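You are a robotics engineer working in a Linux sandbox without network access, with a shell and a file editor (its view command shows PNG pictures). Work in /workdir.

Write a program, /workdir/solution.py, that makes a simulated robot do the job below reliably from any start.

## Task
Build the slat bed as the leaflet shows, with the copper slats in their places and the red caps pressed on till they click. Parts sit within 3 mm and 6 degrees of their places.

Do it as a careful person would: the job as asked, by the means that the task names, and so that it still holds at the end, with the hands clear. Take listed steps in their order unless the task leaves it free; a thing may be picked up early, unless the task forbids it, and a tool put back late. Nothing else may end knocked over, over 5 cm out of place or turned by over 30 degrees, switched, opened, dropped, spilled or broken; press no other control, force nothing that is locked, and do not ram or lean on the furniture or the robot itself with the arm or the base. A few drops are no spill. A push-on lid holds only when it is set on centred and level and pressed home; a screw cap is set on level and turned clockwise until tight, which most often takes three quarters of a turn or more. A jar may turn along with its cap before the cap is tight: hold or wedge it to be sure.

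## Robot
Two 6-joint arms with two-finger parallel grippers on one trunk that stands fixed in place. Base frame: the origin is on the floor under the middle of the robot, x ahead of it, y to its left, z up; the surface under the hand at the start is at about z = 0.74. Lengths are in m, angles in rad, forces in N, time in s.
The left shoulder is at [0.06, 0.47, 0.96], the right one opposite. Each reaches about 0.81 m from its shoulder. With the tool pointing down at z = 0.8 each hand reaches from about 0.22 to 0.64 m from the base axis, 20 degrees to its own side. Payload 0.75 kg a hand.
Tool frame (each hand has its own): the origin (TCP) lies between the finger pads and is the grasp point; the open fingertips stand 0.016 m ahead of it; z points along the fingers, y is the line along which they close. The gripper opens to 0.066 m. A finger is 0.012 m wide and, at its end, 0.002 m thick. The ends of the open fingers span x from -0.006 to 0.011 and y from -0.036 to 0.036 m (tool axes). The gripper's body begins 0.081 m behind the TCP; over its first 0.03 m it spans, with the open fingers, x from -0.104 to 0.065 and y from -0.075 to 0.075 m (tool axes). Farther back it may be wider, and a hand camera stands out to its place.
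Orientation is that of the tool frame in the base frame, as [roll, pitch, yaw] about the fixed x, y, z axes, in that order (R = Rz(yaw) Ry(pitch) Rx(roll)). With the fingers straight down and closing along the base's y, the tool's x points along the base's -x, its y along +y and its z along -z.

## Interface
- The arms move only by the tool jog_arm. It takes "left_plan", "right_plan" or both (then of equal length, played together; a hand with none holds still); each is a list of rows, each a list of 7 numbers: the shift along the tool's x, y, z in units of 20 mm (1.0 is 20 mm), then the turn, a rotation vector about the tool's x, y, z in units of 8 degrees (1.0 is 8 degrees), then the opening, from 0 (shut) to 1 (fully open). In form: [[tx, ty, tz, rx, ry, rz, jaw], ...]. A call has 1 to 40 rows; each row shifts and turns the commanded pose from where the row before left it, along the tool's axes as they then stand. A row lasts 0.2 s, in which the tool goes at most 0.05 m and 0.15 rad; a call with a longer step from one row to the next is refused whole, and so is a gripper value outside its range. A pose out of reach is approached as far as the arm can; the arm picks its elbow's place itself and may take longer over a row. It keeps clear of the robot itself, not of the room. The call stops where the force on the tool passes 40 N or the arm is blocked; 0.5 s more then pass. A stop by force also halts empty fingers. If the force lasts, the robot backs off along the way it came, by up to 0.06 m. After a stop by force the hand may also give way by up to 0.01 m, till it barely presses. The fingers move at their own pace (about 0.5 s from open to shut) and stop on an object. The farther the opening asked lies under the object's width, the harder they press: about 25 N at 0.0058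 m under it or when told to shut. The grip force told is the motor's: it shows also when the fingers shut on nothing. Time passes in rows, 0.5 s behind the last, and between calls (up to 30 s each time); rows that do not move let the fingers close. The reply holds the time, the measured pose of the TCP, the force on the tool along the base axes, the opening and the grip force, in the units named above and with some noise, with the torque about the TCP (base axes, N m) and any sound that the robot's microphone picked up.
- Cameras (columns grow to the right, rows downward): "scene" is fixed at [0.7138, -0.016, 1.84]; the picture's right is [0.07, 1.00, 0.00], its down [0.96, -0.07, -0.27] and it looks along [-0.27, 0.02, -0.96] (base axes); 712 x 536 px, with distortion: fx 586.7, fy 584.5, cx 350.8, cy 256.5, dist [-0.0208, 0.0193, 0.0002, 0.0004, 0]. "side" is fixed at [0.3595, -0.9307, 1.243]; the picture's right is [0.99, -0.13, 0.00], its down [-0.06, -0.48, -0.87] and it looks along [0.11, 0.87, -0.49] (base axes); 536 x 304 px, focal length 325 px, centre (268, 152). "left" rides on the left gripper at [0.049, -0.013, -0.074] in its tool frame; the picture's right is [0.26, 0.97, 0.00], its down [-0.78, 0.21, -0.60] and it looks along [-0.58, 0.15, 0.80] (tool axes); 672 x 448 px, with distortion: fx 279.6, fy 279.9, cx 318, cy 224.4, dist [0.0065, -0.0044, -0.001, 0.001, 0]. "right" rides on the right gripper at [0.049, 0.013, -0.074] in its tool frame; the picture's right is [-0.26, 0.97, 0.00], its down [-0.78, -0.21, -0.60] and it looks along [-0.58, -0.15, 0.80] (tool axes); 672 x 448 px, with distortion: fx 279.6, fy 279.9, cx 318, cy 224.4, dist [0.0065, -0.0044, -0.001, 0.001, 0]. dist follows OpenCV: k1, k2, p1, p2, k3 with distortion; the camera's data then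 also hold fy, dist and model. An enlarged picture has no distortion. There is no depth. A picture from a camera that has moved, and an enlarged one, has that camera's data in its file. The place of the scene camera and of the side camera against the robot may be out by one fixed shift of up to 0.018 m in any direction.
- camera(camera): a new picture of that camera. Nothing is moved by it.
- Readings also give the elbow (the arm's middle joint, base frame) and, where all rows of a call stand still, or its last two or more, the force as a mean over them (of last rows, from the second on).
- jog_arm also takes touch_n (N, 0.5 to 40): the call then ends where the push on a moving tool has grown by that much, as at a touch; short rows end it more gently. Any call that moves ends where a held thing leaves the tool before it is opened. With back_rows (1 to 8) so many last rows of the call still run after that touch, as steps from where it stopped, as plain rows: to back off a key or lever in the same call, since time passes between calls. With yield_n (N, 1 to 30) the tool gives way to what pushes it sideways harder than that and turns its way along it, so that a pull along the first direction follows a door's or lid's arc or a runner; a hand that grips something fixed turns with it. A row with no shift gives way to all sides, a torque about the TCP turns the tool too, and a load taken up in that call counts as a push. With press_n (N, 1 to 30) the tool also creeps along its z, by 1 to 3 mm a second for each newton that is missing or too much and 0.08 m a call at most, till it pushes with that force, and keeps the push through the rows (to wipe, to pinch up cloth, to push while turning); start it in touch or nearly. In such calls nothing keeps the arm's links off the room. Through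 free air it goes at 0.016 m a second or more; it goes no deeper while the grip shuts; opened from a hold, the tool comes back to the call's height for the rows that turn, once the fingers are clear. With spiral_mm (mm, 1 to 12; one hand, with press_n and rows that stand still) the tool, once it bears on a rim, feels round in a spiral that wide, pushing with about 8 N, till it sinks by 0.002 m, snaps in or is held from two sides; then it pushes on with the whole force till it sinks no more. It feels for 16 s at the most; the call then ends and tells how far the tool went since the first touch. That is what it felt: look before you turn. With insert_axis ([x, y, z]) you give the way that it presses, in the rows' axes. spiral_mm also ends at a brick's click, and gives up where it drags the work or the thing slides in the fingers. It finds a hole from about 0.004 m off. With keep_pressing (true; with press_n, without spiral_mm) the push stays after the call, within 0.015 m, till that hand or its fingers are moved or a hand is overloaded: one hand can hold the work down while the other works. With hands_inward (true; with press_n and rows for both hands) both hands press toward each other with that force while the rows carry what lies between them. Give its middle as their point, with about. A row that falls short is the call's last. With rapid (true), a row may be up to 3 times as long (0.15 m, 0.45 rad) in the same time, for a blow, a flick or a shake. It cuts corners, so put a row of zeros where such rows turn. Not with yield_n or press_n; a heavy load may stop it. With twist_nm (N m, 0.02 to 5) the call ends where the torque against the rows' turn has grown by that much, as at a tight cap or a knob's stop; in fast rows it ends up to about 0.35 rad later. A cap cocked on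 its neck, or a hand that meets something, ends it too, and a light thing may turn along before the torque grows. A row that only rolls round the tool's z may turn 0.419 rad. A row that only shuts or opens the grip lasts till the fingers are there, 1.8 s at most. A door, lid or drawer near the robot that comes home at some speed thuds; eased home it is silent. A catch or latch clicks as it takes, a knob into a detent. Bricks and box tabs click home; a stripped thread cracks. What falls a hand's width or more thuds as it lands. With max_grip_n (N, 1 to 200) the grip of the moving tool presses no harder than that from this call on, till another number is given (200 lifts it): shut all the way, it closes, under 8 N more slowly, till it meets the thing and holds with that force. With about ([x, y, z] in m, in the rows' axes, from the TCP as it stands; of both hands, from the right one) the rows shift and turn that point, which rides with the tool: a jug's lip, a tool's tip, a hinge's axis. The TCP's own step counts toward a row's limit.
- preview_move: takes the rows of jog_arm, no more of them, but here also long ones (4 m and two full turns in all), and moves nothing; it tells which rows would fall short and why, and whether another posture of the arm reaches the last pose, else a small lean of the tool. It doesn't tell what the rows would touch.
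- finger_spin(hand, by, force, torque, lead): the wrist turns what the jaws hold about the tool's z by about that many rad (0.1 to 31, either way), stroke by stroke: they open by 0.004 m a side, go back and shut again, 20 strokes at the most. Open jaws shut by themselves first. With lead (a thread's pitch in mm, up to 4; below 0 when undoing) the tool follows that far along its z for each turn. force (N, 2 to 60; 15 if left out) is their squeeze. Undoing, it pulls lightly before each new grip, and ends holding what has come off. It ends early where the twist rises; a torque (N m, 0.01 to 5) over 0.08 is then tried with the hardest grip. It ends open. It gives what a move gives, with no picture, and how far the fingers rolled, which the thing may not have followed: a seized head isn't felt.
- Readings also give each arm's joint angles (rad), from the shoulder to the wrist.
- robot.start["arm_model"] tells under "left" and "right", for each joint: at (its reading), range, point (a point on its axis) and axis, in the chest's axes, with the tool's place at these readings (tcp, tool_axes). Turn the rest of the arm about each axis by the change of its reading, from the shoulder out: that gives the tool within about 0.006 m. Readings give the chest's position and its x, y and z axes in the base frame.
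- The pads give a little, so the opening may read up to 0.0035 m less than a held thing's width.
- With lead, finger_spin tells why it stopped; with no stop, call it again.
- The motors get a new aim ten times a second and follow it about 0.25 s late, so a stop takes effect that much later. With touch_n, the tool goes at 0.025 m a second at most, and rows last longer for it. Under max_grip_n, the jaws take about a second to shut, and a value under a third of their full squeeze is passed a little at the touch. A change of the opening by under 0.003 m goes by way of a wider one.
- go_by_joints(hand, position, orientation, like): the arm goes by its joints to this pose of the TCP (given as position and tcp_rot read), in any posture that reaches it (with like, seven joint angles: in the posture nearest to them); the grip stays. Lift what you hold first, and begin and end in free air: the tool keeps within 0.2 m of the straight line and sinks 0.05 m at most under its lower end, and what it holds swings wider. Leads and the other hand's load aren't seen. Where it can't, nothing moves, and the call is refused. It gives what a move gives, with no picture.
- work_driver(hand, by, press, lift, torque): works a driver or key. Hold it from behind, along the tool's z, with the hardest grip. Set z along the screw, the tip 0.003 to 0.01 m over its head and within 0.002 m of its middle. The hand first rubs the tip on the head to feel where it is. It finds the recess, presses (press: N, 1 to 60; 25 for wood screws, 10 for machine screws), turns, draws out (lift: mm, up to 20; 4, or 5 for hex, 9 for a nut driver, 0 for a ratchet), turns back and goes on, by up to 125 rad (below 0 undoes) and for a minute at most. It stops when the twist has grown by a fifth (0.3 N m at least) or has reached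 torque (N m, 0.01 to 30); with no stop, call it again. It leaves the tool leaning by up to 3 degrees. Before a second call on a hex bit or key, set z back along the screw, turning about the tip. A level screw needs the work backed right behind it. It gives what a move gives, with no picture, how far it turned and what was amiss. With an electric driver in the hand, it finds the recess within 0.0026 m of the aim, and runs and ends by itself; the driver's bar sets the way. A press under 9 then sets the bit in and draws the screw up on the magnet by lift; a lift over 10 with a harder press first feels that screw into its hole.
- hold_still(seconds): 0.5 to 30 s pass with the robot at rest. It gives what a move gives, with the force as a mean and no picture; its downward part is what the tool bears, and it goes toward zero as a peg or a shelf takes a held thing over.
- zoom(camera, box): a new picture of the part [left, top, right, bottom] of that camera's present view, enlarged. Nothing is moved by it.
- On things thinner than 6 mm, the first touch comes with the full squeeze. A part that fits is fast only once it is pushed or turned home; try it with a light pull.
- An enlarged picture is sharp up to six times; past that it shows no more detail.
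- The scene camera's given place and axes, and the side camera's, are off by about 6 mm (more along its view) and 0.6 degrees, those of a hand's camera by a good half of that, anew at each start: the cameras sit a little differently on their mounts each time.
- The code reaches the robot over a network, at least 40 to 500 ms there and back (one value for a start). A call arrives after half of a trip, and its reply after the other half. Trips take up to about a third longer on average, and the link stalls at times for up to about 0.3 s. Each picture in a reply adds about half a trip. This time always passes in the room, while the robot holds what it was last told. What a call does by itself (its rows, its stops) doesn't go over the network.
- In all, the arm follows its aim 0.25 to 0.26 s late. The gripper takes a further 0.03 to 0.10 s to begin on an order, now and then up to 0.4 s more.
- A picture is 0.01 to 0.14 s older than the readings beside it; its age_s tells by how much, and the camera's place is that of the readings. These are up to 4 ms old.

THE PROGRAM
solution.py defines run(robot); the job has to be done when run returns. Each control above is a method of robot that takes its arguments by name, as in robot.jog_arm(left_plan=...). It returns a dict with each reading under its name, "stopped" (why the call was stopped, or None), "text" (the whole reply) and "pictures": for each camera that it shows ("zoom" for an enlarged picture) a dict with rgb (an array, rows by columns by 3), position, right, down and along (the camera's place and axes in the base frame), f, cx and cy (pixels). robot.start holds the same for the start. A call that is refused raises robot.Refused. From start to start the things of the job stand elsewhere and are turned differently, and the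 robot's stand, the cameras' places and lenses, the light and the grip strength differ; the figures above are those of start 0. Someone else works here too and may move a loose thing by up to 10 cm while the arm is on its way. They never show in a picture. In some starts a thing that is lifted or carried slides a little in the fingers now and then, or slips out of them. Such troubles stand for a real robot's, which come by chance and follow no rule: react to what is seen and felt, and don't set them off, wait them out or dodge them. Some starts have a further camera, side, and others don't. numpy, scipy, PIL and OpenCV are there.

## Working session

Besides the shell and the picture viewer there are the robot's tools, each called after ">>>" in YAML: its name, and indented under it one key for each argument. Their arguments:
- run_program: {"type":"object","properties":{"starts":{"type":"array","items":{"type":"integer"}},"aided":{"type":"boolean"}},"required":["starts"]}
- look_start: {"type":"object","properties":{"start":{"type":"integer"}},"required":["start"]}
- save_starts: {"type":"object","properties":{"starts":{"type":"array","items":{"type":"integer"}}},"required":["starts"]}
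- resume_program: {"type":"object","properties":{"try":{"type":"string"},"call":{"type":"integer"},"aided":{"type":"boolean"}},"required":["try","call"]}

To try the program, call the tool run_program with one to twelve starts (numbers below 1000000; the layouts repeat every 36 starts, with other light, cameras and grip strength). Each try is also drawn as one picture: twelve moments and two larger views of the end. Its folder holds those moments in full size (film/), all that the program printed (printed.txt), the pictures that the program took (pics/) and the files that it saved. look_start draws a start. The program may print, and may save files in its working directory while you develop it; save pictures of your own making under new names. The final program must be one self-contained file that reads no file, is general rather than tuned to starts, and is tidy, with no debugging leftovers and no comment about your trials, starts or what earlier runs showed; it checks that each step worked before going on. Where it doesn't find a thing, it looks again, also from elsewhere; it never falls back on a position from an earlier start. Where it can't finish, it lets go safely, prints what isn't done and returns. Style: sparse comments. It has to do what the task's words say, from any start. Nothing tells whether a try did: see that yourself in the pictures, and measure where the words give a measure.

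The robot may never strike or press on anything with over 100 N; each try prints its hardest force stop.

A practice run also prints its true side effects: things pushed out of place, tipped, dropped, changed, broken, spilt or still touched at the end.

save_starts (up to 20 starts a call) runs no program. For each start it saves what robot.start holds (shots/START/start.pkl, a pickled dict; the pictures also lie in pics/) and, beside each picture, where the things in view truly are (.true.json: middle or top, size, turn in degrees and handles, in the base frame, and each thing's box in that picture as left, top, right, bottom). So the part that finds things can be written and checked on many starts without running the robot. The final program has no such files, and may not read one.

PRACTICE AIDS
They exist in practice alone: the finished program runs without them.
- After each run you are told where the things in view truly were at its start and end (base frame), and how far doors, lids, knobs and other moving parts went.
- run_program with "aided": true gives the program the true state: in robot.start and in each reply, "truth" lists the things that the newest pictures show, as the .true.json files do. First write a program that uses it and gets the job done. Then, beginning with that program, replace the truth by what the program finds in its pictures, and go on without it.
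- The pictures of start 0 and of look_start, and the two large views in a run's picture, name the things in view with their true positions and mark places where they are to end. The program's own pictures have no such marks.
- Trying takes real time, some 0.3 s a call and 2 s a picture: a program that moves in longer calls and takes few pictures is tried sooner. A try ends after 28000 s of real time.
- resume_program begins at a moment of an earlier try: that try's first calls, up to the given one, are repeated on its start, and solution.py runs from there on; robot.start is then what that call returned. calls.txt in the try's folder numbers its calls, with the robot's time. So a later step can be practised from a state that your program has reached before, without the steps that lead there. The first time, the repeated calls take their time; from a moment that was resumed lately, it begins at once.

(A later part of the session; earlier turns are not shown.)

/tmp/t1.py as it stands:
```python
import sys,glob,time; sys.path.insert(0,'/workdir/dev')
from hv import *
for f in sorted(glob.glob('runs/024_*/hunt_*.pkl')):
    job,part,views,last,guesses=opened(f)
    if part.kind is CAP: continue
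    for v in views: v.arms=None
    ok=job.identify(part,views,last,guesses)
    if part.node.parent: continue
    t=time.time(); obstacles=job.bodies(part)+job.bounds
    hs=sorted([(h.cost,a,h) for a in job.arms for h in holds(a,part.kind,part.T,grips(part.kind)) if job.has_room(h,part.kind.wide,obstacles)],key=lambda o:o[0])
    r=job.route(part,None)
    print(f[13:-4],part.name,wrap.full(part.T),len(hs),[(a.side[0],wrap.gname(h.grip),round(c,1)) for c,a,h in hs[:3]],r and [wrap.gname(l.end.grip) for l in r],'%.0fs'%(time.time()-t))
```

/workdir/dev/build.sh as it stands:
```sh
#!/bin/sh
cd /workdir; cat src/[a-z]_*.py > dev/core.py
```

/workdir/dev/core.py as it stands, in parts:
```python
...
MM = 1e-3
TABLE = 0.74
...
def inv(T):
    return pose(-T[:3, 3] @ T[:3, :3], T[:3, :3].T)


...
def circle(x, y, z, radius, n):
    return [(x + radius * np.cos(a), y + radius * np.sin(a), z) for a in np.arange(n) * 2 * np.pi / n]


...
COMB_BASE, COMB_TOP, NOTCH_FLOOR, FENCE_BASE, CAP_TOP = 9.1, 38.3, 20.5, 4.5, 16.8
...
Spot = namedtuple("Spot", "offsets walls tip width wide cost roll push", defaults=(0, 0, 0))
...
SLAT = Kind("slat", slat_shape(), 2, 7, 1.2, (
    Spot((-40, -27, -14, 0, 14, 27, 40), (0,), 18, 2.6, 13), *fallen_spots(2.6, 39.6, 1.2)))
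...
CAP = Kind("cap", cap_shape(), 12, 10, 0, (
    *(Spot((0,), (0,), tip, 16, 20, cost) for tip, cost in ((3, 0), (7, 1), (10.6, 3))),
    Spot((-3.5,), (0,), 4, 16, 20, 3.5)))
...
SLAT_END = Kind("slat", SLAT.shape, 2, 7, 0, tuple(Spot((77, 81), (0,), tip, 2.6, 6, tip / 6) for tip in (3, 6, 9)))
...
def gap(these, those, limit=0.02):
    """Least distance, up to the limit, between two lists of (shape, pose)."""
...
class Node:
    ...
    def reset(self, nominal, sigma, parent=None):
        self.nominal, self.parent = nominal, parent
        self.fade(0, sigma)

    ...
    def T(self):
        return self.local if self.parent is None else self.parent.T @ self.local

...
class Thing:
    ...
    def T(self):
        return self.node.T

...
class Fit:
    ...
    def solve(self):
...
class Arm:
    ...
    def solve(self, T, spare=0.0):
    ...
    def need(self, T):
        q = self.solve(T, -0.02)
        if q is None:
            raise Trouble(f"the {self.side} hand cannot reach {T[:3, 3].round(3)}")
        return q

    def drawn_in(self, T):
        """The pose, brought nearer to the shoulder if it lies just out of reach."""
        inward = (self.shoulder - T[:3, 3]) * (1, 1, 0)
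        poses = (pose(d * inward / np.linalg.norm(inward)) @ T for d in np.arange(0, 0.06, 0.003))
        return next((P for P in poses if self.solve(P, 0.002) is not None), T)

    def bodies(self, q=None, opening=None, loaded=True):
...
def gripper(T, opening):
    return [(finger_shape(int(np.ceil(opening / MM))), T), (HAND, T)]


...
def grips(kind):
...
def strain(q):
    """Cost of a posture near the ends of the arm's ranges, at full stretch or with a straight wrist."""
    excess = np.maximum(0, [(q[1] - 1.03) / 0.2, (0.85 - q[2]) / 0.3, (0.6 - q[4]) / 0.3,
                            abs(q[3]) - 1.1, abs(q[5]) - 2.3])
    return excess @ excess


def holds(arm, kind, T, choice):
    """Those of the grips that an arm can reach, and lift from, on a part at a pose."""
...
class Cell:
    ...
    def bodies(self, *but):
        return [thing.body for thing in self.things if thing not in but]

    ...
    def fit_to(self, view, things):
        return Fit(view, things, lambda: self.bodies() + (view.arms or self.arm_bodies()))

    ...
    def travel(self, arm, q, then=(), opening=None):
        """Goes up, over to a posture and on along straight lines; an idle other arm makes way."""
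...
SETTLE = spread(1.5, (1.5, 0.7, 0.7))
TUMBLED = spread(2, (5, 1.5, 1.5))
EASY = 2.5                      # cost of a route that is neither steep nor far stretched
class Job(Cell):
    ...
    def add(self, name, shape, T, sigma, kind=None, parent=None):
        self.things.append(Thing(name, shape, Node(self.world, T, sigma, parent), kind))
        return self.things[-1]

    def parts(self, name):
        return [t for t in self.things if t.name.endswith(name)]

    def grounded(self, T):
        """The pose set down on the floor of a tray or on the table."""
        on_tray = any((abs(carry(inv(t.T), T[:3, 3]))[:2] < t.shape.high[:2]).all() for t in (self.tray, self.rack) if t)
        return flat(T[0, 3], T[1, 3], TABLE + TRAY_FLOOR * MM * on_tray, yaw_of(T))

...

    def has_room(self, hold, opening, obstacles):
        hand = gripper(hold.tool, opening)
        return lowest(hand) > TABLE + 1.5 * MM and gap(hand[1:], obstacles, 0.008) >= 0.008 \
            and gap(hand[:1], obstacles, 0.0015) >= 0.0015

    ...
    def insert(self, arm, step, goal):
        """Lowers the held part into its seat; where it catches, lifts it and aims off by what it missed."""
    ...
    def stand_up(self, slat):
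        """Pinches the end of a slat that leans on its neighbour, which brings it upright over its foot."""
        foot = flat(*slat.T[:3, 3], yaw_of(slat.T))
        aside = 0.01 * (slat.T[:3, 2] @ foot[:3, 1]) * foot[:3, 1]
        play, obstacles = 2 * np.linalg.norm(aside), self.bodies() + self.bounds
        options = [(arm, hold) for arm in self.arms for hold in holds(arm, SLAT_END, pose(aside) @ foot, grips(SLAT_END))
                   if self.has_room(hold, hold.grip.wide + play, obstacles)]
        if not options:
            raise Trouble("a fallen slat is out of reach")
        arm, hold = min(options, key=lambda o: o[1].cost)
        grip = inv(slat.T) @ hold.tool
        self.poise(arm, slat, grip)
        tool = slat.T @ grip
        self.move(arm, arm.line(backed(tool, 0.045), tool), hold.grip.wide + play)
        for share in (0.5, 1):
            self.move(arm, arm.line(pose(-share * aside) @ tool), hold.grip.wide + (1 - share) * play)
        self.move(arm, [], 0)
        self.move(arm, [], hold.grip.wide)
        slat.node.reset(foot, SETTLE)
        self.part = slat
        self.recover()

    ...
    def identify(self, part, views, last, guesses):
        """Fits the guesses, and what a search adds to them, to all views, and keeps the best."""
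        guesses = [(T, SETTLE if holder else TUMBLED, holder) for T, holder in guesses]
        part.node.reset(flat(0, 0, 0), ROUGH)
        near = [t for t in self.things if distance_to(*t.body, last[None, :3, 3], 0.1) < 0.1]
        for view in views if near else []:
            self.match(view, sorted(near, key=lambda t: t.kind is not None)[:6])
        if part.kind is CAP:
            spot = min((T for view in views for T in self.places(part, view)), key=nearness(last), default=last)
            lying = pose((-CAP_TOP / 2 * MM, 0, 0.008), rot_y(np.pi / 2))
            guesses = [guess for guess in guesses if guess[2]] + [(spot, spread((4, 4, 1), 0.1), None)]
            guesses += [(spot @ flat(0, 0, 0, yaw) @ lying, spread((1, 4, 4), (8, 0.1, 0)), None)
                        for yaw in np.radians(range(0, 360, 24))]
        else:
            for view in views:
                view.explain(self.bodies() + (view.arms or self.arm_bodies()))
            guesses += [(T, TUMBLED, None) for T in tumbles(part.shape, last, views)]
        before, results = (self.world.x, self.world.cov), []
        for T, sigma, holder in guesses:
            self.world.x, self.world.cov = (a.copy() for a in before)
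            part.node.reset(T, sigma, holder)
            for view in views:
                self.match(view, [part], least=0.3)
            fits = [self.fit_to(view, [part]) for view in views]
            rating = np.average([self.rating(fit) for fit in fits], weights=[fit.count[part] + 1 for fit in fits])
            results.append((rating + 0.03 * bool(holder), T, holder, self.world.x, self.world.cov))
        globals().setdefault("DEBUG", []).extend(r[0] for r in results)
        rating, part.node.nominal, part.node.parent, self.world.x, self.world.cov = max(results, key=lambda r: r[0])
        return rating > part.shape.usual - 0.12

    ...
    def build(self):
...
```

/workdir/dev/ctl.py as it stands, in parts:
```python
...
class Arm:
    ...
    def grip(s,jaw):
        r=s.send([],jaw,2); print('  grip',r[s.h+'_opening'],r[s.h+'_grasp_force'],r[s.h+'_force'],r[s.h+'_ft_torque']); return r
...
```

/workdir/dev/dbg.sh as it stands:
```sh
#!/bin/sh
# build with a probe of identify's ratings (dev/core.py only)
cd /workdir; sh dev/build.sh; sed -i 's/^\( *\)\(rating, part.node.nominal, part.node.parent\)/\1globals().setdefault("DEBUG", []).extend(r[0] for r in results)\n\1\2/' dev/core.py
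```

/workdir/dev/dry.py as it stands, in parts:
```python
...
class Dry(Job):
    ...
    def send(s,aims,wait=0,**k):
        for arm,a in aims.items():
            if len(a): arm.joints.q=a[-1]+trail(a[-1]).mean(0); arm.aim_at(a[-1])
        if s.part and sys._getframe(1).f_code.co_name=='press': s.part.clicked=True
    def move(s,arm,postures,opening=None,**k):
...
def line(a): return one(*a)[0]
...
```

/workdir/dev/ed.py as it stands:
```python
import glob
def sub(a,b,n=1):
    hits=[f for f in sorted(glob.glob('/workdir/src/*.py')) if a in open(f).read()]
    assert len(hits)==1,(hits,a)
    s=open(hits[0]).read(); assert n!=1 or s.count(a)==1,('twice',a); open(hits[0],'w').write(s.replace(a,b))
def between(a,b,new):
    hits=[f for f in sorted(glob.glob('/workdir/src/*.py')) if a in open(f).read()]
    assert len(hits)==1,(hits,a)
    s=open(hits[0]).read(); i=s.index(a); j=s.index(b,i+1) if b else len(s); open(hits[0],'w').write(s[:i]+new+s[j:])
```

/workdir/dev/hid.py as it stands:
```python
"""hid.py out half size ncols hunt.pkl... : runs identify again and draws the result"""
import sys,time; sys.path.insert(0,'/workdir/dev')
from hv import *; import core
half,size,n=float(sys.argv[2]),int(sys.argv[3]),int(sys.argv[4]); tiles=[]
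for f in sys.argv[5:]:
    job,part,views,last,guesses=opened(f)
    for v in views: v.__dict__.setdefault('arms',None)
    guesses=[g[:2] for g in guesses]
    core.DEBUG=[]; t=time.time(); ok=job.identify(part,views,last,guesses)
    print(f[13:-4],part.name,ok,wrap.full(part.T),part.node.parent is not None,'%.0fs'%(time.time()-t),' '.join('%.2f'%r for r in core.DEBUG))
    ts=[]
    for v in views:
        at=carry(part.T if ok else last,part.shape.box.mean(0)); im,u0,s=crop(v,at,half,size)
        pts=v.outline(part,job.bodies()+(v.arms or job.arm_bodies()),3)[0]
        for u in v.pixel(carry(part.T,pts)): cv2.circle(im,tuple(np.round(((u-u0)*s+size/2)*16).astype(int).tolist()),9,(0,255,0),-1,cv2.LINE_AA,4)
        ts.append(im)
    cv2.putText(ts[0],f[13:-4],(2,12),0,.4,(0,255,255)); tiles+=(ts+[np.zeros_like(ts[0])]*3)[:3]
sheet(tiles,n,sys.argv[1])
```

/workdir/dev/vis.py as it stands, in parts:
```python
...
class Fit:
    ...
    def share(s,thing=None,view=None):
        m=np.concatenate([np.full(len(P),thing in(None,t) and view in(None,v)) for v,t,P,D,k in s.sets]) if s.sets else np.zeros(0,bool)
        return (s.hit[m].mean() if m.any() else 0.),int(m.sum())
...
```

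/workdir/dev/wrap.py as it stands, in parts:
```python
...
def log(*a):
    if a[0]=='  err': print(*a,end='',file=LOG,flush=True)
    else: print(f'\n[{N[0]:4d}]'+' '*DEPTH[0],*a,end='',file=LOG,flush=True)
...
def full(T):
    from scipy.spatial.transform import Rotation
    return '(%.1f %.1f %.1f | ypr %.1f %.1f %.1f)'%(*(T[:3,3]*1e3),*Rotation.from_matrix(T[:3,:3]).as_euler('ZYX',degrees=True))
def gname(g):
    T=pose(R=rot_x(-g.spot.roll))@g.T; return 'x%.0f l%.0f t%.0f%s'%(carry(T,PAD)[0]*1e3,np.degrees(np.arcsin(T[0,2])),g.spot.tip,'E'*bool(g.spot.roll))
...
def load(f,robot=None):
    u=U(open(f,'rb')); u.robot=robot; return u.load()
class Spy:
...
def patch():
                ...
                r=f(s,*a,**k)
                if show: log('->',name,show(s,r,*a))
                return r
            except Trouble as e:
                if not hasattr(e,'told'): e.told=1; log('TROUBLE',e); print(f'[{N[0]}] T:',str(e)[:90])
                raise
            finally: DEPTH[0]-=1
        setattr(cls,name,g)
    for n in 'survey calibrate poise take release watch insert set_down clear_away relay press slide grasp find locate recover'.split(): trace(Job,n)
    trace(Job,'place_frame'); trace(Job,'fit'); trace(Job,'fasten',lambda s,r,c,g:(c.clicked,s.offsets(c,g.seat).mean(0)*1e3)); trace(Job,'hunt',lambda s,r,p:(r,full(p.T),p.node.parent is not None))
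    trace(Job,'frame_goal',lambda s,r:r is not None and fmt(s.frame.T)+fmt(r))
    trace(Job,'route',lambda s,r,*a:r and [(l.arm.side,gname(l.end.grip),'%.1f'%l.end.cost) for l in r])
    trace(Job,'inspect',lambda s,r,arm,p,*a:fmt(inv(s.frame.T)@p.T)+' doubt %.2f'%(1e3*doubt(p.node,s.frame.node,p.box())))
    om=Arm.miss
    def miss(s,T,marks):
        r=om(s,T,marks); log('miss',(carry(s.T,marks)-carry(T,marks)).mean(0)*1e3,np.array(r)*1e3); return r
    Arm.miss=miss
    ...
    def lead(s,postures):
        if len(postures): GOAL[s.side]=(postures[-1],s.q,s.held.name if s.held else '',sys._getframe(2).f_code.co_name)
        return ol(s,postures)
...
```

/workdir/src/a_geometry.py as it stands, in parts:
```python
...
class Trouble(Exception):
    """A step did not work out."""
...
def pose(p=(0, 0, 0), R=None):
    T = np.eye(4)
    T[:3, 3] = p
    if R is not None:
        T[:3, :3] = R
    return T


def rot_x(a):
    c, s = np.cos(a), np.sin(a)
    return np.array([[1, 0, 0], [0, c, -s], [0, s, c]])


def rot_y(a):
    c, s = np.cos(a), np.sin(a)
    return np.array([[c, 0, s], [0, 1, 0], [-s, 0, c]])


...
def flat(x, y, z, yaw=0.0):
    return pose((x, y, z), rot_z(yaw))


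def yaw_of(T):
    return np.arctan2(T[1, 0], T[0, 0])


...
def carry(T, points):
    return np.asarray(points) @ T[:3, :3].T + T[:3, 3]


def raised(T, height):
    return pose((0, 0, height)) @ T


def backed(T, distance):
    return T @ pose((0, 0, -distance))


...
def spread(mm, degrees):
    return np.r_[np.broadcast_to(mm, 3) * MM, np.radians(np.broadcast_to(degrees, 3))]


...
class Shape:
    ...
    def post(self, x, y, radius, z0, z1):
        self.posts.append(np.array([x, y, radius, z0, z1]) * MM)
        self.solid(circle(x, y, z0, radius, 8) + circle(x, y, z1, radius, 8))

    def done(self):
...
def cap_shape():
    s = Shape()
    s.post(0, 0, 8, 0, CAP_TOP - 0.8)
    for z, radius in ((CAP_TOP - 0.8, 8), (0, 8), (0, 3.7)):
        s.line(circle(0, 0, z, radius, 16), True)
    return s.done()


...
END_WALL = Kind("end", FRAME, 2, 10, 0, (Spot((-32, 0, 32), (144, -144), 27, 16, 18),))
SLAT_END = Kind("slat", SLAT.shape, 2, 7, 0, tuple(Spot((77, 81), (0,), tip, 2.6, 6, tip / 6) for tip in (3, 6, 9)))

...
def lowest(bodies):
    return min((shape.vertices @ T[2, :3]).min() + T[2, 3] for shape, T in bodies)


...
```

View /tmp/a.png

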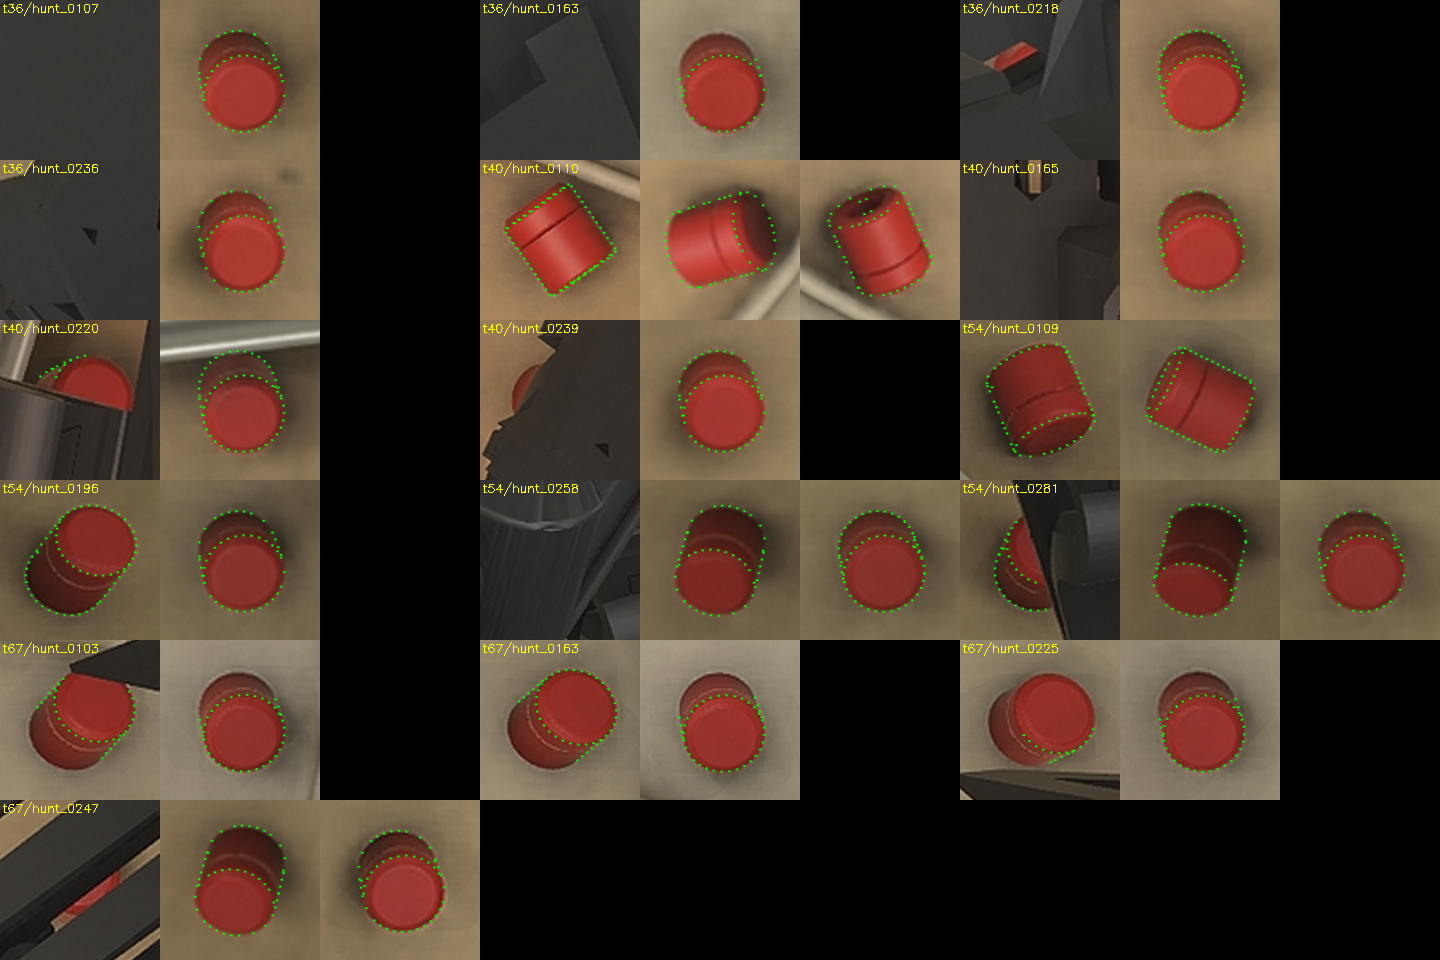

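```bash
cd /workdir; cat > /tmp/t2.py <<'EOF'
import sys,glob,time; sys.path.insert(0,'/workdir/dev')
import wrap,cv2,numpy as np,core
from core import *
files=[]
for r in ('023_start50','023_start54','023_start58','023_start71'):
    for l in open(f'runs/{r}/log.txt'):
        w=l.split()
        if ' fit 0' in l and ' cap:' in l: files.append(f"runs/{r}/f/{l.split(' fit ')[1].split()[0]}.pkl")
print(len(files))
base=CAP.shape.edges.copy()
def ring(z,r): p=np.array(circle(0,0,z,r,16))*MM; return np.array(list(zip(p,np.roll(p,-1,0))))
class U(wrap.U):
    def find_class(s,m,n): return super().find_class(m,n)
out=[]
for f in files[::2]:
    try: job,view,things,png=wrap.load(f)
    except Exception as e: print(e); break
    view.rgb=cv2.imdecode(np.frombuffer(png,'u1'),1); view.log=cv2.GaussianBlur(np.log(view.rgb.astype('f4')+12),(0,0),.7); view.unexplained=True; view.arms=None
    row=[]
    for z in (None,10.6,11.2):
        CAP.shape.edges=base if z is None else np.vstack([base,ring(z,8)])
        fit=job.fit_to(view,things); row.append((fit.share[things[0]],*fit.T[:3,3]*1e3))
    out.append(row)
o=np.array(out); np.set_printoptions(precision=2)
for k in range(3): print(k,np.percentile(o[:,k,0],[0,5,25,50,75]),'shift',np.percentile(abs(o[:,k,1:]-o[:,0,1:]).max(1),[50,90,100]),(o[:,k,3]-o[:,0,3]).mean())
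EOF
python /tmp/t2.py
```

```text
209
0 [0.   0.   0.67 0.76 0.81] shift [0. 0. 0.] 0.0
1 [0.   0.   0.64 0.71 0.76] shift [0.05 0.29 2.36] 0.033250861761339796
2 [0.   0.   0.64 0.7  0.76] shift [0.05 0.29 2.33] 0.03557296545649413
```

```bash
cd /workdir; cat > /tmp/e6.py <<'EOF'
from ed import *
sub("((CAP_TOP - 0.8, 8), (0, 8), (0, 3.7))", "((CAP_TOP - 0.8, 8), (11, 8), (0, 8), (0, 3.7))")
sub("    s.post(0, 0, 8, 0, CAP_TOP - 0.8)\n", "    s.usual = 0.6\n    s.post(0, 0, 8, 0, CAP_TOP - 0.8)\n")
sub("            results.append((rating + 0.03 * bool(holder), T,", "            results.append((rating + 0.03 * bool(holder) + 0.03 * (part.T[2, 2] > 0.99), T,")
EOF
PYTHONPATH=dev python /tmp/e6.py; sh dev/dbg.sh; python dev/hid.py /tmp/a.png 0.016 160 9 $(cat /tmp/caps.txt) | cut -c1-170;  sed -i 's/job.has_room(h,part.kind.wide,obstacles)/job.has_room(h,h.grip.wide,obstacles)/' /tmp/t1.py; cat >> /tmp/t1.py <<'EOF'
    if not hs and part.kind is SLAT:
        slat=part; foot = flat(*slat.T[:3, 3], yaw_of(slat.T))
        aside = 0.01 * (slat.T[:3, 2] @ foot[:3, 1]) * foot[:3, 1]
        play, obstacles = 2 * np.linalg.norm(aside), job.bodies() + job.bounds
        allh=[(arm, hold) for arm in job.arms for hold in holds(arm, SLAT_END, pose(aside) @ foot, grips(SLAT_END))]
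        print(len(allh),[(a.side,wrap.gname(h.grip),round(h.cost,1)) for a,h in allh if job.has_room(h, h.grip.wide + play, obstacles)])
        print([(wrap.gname(h.grip),round(1e3*gap(gripper(h.tool,h.grip.wide+play)[:1],[part.body]),1),round(1e3*gap(gripper(h.tool,h.grip.wide+play)[:1],job.bodies(part)),1)) for a,h in allh if h.grip.T[0,2]<-.3][:20])
EOF
python /tmp/t1.py | grep -A2 "46.\|35.\|67/hunt_0145"
```

```text
t36/hunt_0107 cap True (542.8 -481.5 739.6 | ypr 0.7 -0.0 -0.0) False 1s 0.76 0.47 0.42 0.48 0.41 0.45 0.44 0.34 0.42 0.43 0.40 0.41 0.41 0.36 0.43 0.39
t36/hunt_0163 cap True (401.3 -397.4 745.0 | ypr 0.8 0.0 -0.0) False 1s 0.81 0.42 0.42 0.42 0.30 0.39 0.42 0.30 0.39 0.40 0.40 0.46 0.40 0.39 0.39 0.44
t36/hunt_0218 cap True (470.4 -518.5 739.6 | ypr 0.7 -0.0 -0.0) False 1s 0.76 0.49 0.40 0.45 0.41 0.41 0.39 0.39 0.42 0.38 0.43 0.39 0.43 0.43 0.41 0.40
t36/hunt_0236 cap True (599.8 -487.8 739.7 | ypr 0.5 -0.0 0.0) False 1s 0.82 0.40 0.45 0.49 0.47 0.46 0.42 0.39 0.38 0.40 0.34 0.38 0.47 0.40 0.42 0.45
t40/hunt_0110 cap True (391.9 -244.7 747.6 | ypr -116.9 90.0 176.1) False 1s 0.43 0.35 0.29 0.67 0.65 0.38 0.47 0.46 0.37 0.33 0.51 0.50 0.36 0.38 0.46 0.36
t40/hunt_0165 cap True (389.4 -369.2 739.5 | ypr 11.1 0.0 -0.0) False 1s 0.80 0.46 0.44 0.42 0.37 0.43 0.42 0.33 0.38 0.44 0.45 0.38 0.37 0.44 0.35 0.29
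t40/hunt_0220 cap True (662.1 -419.6 739.8 | ypr 11.1 -0.0 -0.0) False 1s 0.78 0.16 0.37 0.33 0.42 0.09 0.40 0.41 0.39 0.37 0.51 0.40 0.33 0.37 0.39 0.32
t40/hunt_0239 cap True (471.0 -492.8 739.6 | ypr 11.1 -0.0 0.0) False 1s 0.79 0.39 0.40 0.41 0.44 0.36 0.34 0.39 0.42 0.41 0.45 0.41 0.45 0.44 0.37 0.45
t54/hunt_0109 cap True (329.6 -590.4 747.4 | ypr 147.9 90.0 -3.7) False 1s 0.36 0.32 0.29 0.26 0.35 0.36 0.52 0.63 0.61 0.35 0.33 0.33 0.34 0.32 0.49 0.48
t54/hunt_0196 cap True (284.7 -594.6 740.2 | ypr 0.1 -0.0 -0.0) False 1s 0.81 0.47 0.40 0.36 0.43 0.45 0.46 0.33 0.45 0.45 0.32 0.39 0.42 0.45 0.36 0.36
t54/hunt_0258 cap True (312.6 -152.6 739.7 | ypr 0.6 -0.0 -0.0) False 1s 0.78 0.38 0.39 0.38 0.43 0.45 0.42 0.41 0.27 0.40 0.39 0.41 0.40 0.47 0.46 0.33
t54/hunt_0281 cap True (316.2 -228.6 739.5 | ypr 0.6 0.0 -0.0) False 1s 0.77 0.44 0.32 0.38 0.24 0.32 0.31 0.33 0.42 0.35 0.10 0.06 0.38 0.38 0.37 0.31
t67/hunt_0103 cap True (629.0 -637.5 745.0 | ypr -0.2 0.0 -0.0) False 1s 0.79 0.44 0.41 0.55 0.52 0.39 0.36 0.43 0.32 0.31 0.31 0.53 0.36 0.38 0.48 0.39
t67/hunt_0163 cap True (560.1 -690.1 743.9 | ypr -150.2 -0.0 0.0) False 1s 0.81 0.54 0.53 0.39 0.37 0.42 0.43 0.35 0.39 0.51 0.33 0.36 0.41 0.47 0.33 0.34
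t67/hunt_0225 cap True (364.5 -641.8 745.4 | ypr -0.1 0.0 -0.0) False 1s 0.78 0.44 0.47 0.42 0.40 0.41 0.45 0.36 0.32 0.40 0.46 0.39 0.44 0.46 0.45 0.45
t67/hunt_0247 cap True (316.5 -215.5 739.5 | ypr -0.1 0.0 -0.0) False 1s 0.81 0.34 0.48 0.45 0.39 0.43 0.44 0.42 0.37 0.46 0.40 0.40 0.45 0.51 0.37 0.35
t36/hunt_0066 steel slat (464.6 227.4 760.9 | ypr -179.8 -0.2 -0.2) 122 [('l', 'x0 l0 t18', np.float64(0.0)), ('l', 'x0 l-10 t18', np.float64(0.0)), ('l', 'x0 l10 t18', np.float64(0.0))] ['x27 l-20 t18', 'x-27 l42 t18'] 1s
t36/hunt_0125 steel slat (474.8 342.2 757.0 | ypr -0.4 0.2 46.6) 0 [] None 0s
80 [('left', 'x77 l-20 t3', np.float64(3.9)), ('left', 'x77 l-10 t3', np.float64(3.5)), ('left', 'x81 l-10 t3', np.float64(3.8)), ('left', 'x81 l0 t3', np.float64(3.7)), ('left', 'x77 l-20 t6', np.float64(4.4)), ('left', 'x77 l-10 t6', np.float64(4.0)), ('left', 'x77 l0 t6', np.float64(3.9)), ('left', 'x81 l-10 t6', np.float64(4.3)), ('left', 'x81 l0 t6', np.float64(4.2)), ('left', 'x81 l10 t6', np.float64(4.3)), ('left', 'x77 l-10 t9', np.float64(4.5)), ('left', 'x77 l0 t9', np.float64(4.4)), ('left', 'x81 l-10 t9', np.float64(4.8)), ('left', 'x81 l0 t9', np.float64(4.7)), ('left', 'x81 l10 t9', np.float64(4.8)), ('left', 'x81 l20 t9', np.float64(5.1))]
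[('x77 l-20 t3', np.float64(3.8), np.float64(2.6)), ('x77 l-20 t6', np.float64(3.7), np.float64(3.7))]
t36/hunt_0143 fence (481.8 -327.9 746.3 | ypr 0.2 1.5 0.4) 119 [('r', 'x0 l0 t15', np.float64(0.0)), ('r', 'x0 l-10 t15', np.float64(0.0)), ('r', 'x0 l10 t15', np.float64(0.0))] ['x25 l-20 t15', 'x-25 l42 t15'] 0s
t36/hunt_0200 pan (517.0 -415.2 745.6 | ypr 1.2 1.4 0.8) 62 [('r', 'x0 l0 t4', np.float64(0.0)), ('r', 'x0 l0 t4', np.float64(0.0)), ('r', 'x0 l-10 t4', np.float64(0.0))] ['x20 l-20 t4', 'x20 l-30 t4'] 0s
t40/hunt_0062 steel slat (519.1 280.7 760.9 | ypr -18.8 -0.1 -0.2) 17 [('l', 'x0 l0 t31', np.float64(4.0)), ('l', 'x0 l-10 t31', np.float64(4.0)), ('l', 'x0 l10 t31', np.float64(4.0))] ['x-26 l28 t31', 'x40 l-30 t18'] 0s
t40/hunt_0129 steel slat (559.9 383.1 758.5 | ypr -19.0 -0.2 35.5) 0 [] None 0s
42 [('left', 'x81 l-20 t9', np.float64(6.0))]
[('x77 l-20 t3', np.float64(3.2), np.float64(-1.8)), ('x81 l-20 t3', np.float64(3.2), np.float64(-1.8)), ('x77 l-20 t6', np.float64(4.1), np.float64(-1.4)), ('x81 l-20 t6', np.float64(4.1), np.float64(-0.5)), ('x77 l-20 t9', np.float64(3.3), np.float64(0.9)), ('x81 l-20 t9', np.float64(3.6), np.float64(2.3))]
--
t40/hunt_0184 copper slat (607.8 467.0 761.3 | ypr -18.9 0.0 -0.2) 83 [('l', 'x0 l0 t18', np.float64(0.0)), ('l', 'x0 l10 t18', np.float64(0.0)), ('l', 'x-14 l0 t18', np.float64(0.1))] ['x40 l-20 t18', 'x27 l-30 t18'] 0s
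t40/hunt_0202 pan (658.5 -366.3 749.6 | ypr 11.3 0.6 -4.8) 38 [('r', 'x0 l10 t4', np.float64(0.1)), ('r', 'x0 l10 t4', np.float64(0.1)), ('r', 'x0 l20 t4', np.float64(0.2))] ['x-20 l20 t4', 'x-20 l42 t4'] 0s
t54/hunt_0178 fence (435.9 -428.8 745.1 | ypr 0.5 -0.2 0.1) 42 [('r', 'x0 l0 t15', np.float64(0.0)), ('r', 'x0 l-10 t15', np.float64(0.0)), ('r', 'x0 l-20 t15', np.float64(0.2))] ['x25 l-30 t15', 'x25 l-30 t15'] 0s
t54/hunt_0217 copper slat (436.1 304.5 760.9 | ypr -6.5 0.0 0.1) 46 [('l', 'x0 l0 t31', np.float64(4.0)), ('l', 'x0 l-10 t31', np.float64(4.0)), ('l', 'x0 l10 t31', np.float64(4.0))] ['x26 l-30 t31', 'x14 l-30 t18'] 0s
t54/hunt_0236 pan (487.9 -502.8 744.7 | ypr 0.6 0.3 0.4) 39 [('r', 'x0 l0 t4', np.float64(0.0)), ('r', 'x0 l0 t4', np.float64(0.0)), ('r', 'x0 l-10 t4', np.float64(0.0))] ['x20 l-20 t4', 'x20 l-30 t4'] 0s
t67/hunt_0126 steel slat (473.7 75.4 760.6 | ypr 177.5 0.0 0.1) 105 [('l', 'x0 l0 t18', np.float64(0.0)), ('l', 'x0 l0 t18', np.float64(0.0)), ('l', 'x0 l10 t18', np.float64(0.0))] ['x14 l-30 t18', 'x27 l-30 t18'] 0s
t67/hunt_0145 fence (499.1 -562.2 750.1 | ypr 0.0 -0.4 0.0) 24 [('r', 'x0 l0 t27', np.float64(4.0)), ('r', 'x0 l-10 t27', np.float64(4.0)), ('r', 'x0 l10 t27', np.float64(4.0))] ['x26 l-30 t27', 'x25 l-30 t15'] 0s
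t67/hunt_0207 pan (388.5 -771.7 739.9 | ypr 178.0 -0.2 -1.6) 187 [('r', 'x0 l0 t4', np.float64(0.0)), ('r', 'x0 l0 t4', np.float64(0.0)), ('r', 'x0 l0 t4', np.float64(0.0))] ['x20 l-30 t4', 'x20 l-20 t4'] 0s
```

```bash
cd /workdir; cat > /tmp/e7.py <<'EOF'
from ed import *
sub("Spot((77, 81), (0,), tip", "Spot((-77, -81), (0,), tip")
sub("TUMBLED = spread(2, (5, 1.5, 1.5))", "TUMBLED = spread((5, 2, 2), (5, 1.5, 1.5))")
EOF
PYTHONPATH=dev python /tmp/e7.py; sh dev/dbg.sh; python /tmp/t1.py | cut -c1-400 | sed 's/np.float64//g' | grep -v "^\[" | cut -c1-200; python dev/hid.py /tmp/a.png 0.016 260 6 runs/024_start40/hunt_0110.pkl runs/024_start54/hunt_0109.pkl >/dev/null
```

```text
t36/hunt_0066 steel slat (465.6 227.4 760.9 | ypr -179.8 -0.2 -0.2) 123 [('l', 'x0 l0 t18', (0.0)), ('l', 'x0 l-10 t18', (0.0)), ('l', 'x0 l10 t18', (0.0))] ['x27 l-20 t18', 'x-27 l42 t18'] 1s
t36/hunt_0125 steel slat (474.8 342.2 756.9 | ypr -0.4 0.2 46.6) 0 [] None 0s
63 [('left', 'x-77 l10 t3', (3.8)), ('left', 'x-77 l20 t3', (4.0)), ('left', 'x-81 l0 t3', (4.0)), ('left', 'x-81 l10 t3', (4.1)), ('left', 'x-81 l20 t3', (4.5)), ('left', 'x-77 l10 t6', (4.3)), ('lef
t36/hunt_0143 fence (481.8 -328.0 746.2 | ypr 0.2 1.4 0.4) 119 [('r', 'x0 l0 t15', (0.0)), ('r', 'x0 l-10 t15', (0.0)), ('r', 'x0 l10 t15', (0.0))] ['x25 l-20 t15', 'x-25 l42 t15'] 0s
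t36/hunt_0200 pan (517.4 -415.2 745.6 | ypr 1.2 1.4 0.9) 62 [('r', 'x0 l0 t4', (0.0)), ('r', 'x0 l0 t4', (0.0)), ('r', 'x0 l-10 t4', (0.0))] ['x20 l-20 t4', 'x20 l-30 t4'] 0s
t40/hunt_0062 steel slat (518.9 280.7 760.9 | ypr -18.8 -0.1 -0.2) 17 [('l', 'x0 l0 t31', (4.0)), ('l', 'x0 l-10 t31', (4.0)), ('l', 'x0 l10 t31', (4.0))] ['x-26 l28 t31', 'x40 l-30 t18'] 0s
t40/hunt_0129 steel slat (558.2 383.8 758.5 | ypr -18.9 -0.2 35.5) 0 [] None 0s
42 [('left', 'x-81 l20 t9', (5.8))]
t40/hunt_0147 fence (592.0 -281.5 745.4 | ypr -168.9 -0.0 -0.4) 47 [('r', 'x0 l0 t15', (0.0)), ('r', 'x0 l10 t15', (0.0)), ('r', 'x0 l20 t15', (0.2))] ['x25 l-20 t15', 'x-25 l42 t15'] 0s
t40/hunt_0184 copper slat (607.8 467.1 761.3 | ypr -18.9 0.1 -0.2) 83 [('l', 'x0 l0 t18', (0.0)), ('l', 'x0 l10 t18', (0.0)), ('l', 'x-14 l0 t18', (0.1))] ['x40 l-20 t18', 'x27 l-30 t18'] 0s
t40/hunt_0202 pan (659.8 -365.9 748.9 | ypr 11.4 0.3 -4.5) 35 [('r', 'x0 l10 t4', (0.1)), ('r', 'x0 l20 t4', (0.2)), ('r', 'x-20 l10 t4', (0.3))] ['x-20 l20 t4', 'x-20 l42 t4'] 0s
t54/hunt_0178 fence (436.0 -428.5 745.4 | ypr 0.5 -0.1 0.1) 43 [('r', 'x0 l0 t15', (0.0)), ('r', 'x0 l-10 t15', (0.0)), ('r', 'x0 l-20 t15', (0.2))] ['x25 l-30 t15', 'x25 l-30 t15'] 0s
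t54/hunt_0217 copper slat (436.0 304.5 760.9 | ypr -6.5 0.0 0.1) 46 [('l', 'x0 l0 t31', (4.0)), ('l', 'x0 l-10 t31', (4.0)), ('l', 'x0 l10 t31', (4.0))] ['x26 l-30 t31', 'x14 l-30 t18'] 0s
t54/hunt_0236 pan (487.9 -502.8 744.7 | ypr 0.6 0.3 0.4) 39 [('r', 'x0 l0 t4', (0.0)), ('r', 'x0 l0 t4', (0.0)), ('r', 'x0 l-10 t4', (0.0))] ['x20 l-20 t4', 'x20 l-30 t4'] 0s
t67/hunt_0126 steel slat (473.6 75.4 760.6 | ypr 177.5 -0.0 0.1) 105 [('l', 'x0 l0 t18', (0.0)), ('l', 'x0 l0 t18', (0.0)), ('l', 'x0 l10 t18', (0.0))] ['x14 l-30 t18', 'x27 l-30 t18'] 0s
t67/hunt_0145 fence (499.8 -562.0 750.0 | ypr -0.0 -0.1 0.0) 24 [('r', 'x0 l0 t27', (4.0)), ('r', 'x0 l-10 t27', (4.0)), ('r', 'x0 l10 t27', (4.0))] ['x26 l-30 t27', 'x25 l-30 t15'] 0s
t67/hunt_0207 pan (388.4 -771.7 739.9 | ypr 178.0 -0.2 -1.6) 187 [('r', 'x0 l0 t4', (0.0)), ('r', 'x0 l0 t4', (0.0)), ('r', 'x0 l0 t4', (0.0))] ['x20 l-30 t4', 'x20 l-20 t4'] 0s
```

View /tmp/a.png

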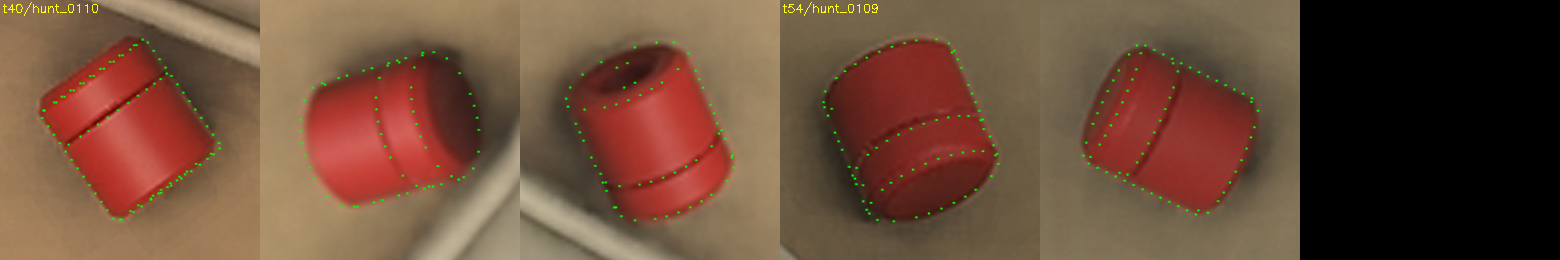

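```bash
cd /workdir; cat > /tmp/e8.py <<'EOF'
from ed import *
sub('''    def has_room(self, hold, opening, obstacles):''', '''    def has_room(self, hold, opening, obstacles, room=1.5 * MM):''')
sub("and gap(hand[:1], obstacles, 0.0015) >= 0.0015", "and gap(hand[:1], obstacles, 0.002) >= room")
between("        options = [(arm, hold) for arm in self.arms for hold in holds(arm, SLAT_END", "        grip = inv(slat.T) @ hold.tool", '''        options = [(hold.cost - room / MM, arm, hold) for arm in self.arms
                   for hold in holds(arm, SLAT_END, pose(aside) @ foot, grips(SLAT_END))
                   for room in (1.5 * MM, 0, -1.5 * MM) if self.has_room(hold, hold.grip.wide + play, obstacles, room)]
        if not options:
            raise Trouble("a fallen slat is out of reach")
        _, arm, hold = min(options, key=lambda o: o[0])
''')
EOF
PYTHONPATH=dev python /tmp/e8.py; sh dev/build.sh; sed -i "s/for n in 'survey calibrate poise/for n in 'stand_up survey calibrate poise/" dev/wrap.py
cat > dev/x_drop.py <<'EOF'
"""Drops parts on purpose (practice only) during the job, to try the recovery."""
import wrap
from wrap import *
def main(job):
    rng=np.random.default_rng(int(abs(job.arms[0].q[0])*1e4)); done=set()
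    plan={19:'air',18:'flat',16:'lean',15:'air',14:'flat',11:'lean',10:'top',9:'air',6:'flat',4:'flat',2:'air'}
    otake=Job.take
    def take(s,arm,part,turn,grip):
        otake(s,arm,part,turn,grip); n=len(s.todo); mode=plan.get(n)
        if mode is None or n in done or sys._getframe(2).f_code.co_name=='clear_away': return
        done.add(n); T0=part.T; hand=inv(T0)@arm.T; e=rng.choice([-1,1])
        if mode=='lean':
            others=[inv(T0)@t.T for t in s.parts('slat') if t is not part and t.seat is None]
            near=min(others,key=lambda L:abs(L[1,3])); e=-np.sign(near[1,3])
            s.move(arm,arm.line(raised(arm.T,.009),raised(T0,.009)@pose(R=rot_x(e*.25))@hand))
        elif mode=='air':
            s.move(arm,arm.line(raised(arm.T,.05),arm.drawn_in(pose((*rng.normal(size=2)*.012,rng.uniform(.06,.11)))@arm.T)))
        elif mode=='top':
            s.move(arm,arm.line(raised(arm.T,.05),raised(T0,.06)@pose(R=rot_x(e*.7))@hand))
        else:
            opts=[]; obstacles=s.bodies(part)+s.bounds
            for x,y,yaw,e in itertools.product(np.arange(s.edge+.04,.62,.03),np.arange(-.6,.55,.03),(0,.3,-.3,np.pi/2),(1,-1)):
                G=s.grounded(flat(x,y,0,yaw_of(T0)+yaw))
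                R=rot_y(e*1.0) if part.kind is CAP else rot_x(e*.8)
                at=raised(G,.022)@pose(R=R); q=arm.solve(at@hand,.1)
                if q is not None and carry(G,part.shape.box)[:,0].min()>s.edge+.02: opts.append((strain(q)+abs(q-arm.q).max()*.3+rng.random()*.3,G,at,q,e))
            for _,G,at,q,e in sorted(opts,key=lambda o:o[0]):
                lie=[(part.shape,raised(G,.012)@pose((0,d,0),None if part.kind is CAP else rot_x(e*np.pi/2))) for d in(-.02,0,.02)]
                if gap(lie,obstacles,.004)>=.004 and gap(arm.bodies(q,loaded=False),obstacles,.01)>=.01 and lowest(arm.bodies(q))>TABLE+.008 and arm.solve(raised(at@hand,.09)) is not None:
                    s.travel(arm,arm.need(raised(at@hand,.09)),[at@hand]); break
            else: log('NO PLACE'); print(part.name,'no place'); return
        log('DROP',mode,part.name,full(part.T)); print('DROP',N[0],mode,part.name)
        arm.asked=grip.width+.012; s.send({arm:[]},wait=2)
        s.send({arm:arm.lead(arm.line(backed(arm.T,.03)))}) ; arm.asked=0; s.send({arm:[]},wait=3); s.adrift=True
        part.node.reset(part.T@pose(),spread(0,0)); P=at if mode=='flat' else T0; part.node.reset(P,spread(0,0))
        raise Trouble('dropped')
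    Job.take=take
    job.build()
def run(robot): wrap.run(robot,main)
EOF
python dev/dry.py 0 14
```

```text
 0 ok slide2 (448 -6 -144)>(398 4 -144) Rpin edge-53 ho0 pa0.0 co0.0 sl0.1 fe0.2 ca0.9 rows3800  8s
14 ok slide1 (645 -111 -93)>(475 -101 -93) edge+2 ho7 ca1.0 pa0.0 co0.0 sl3.4 fe0.2 rows5167  13s
```

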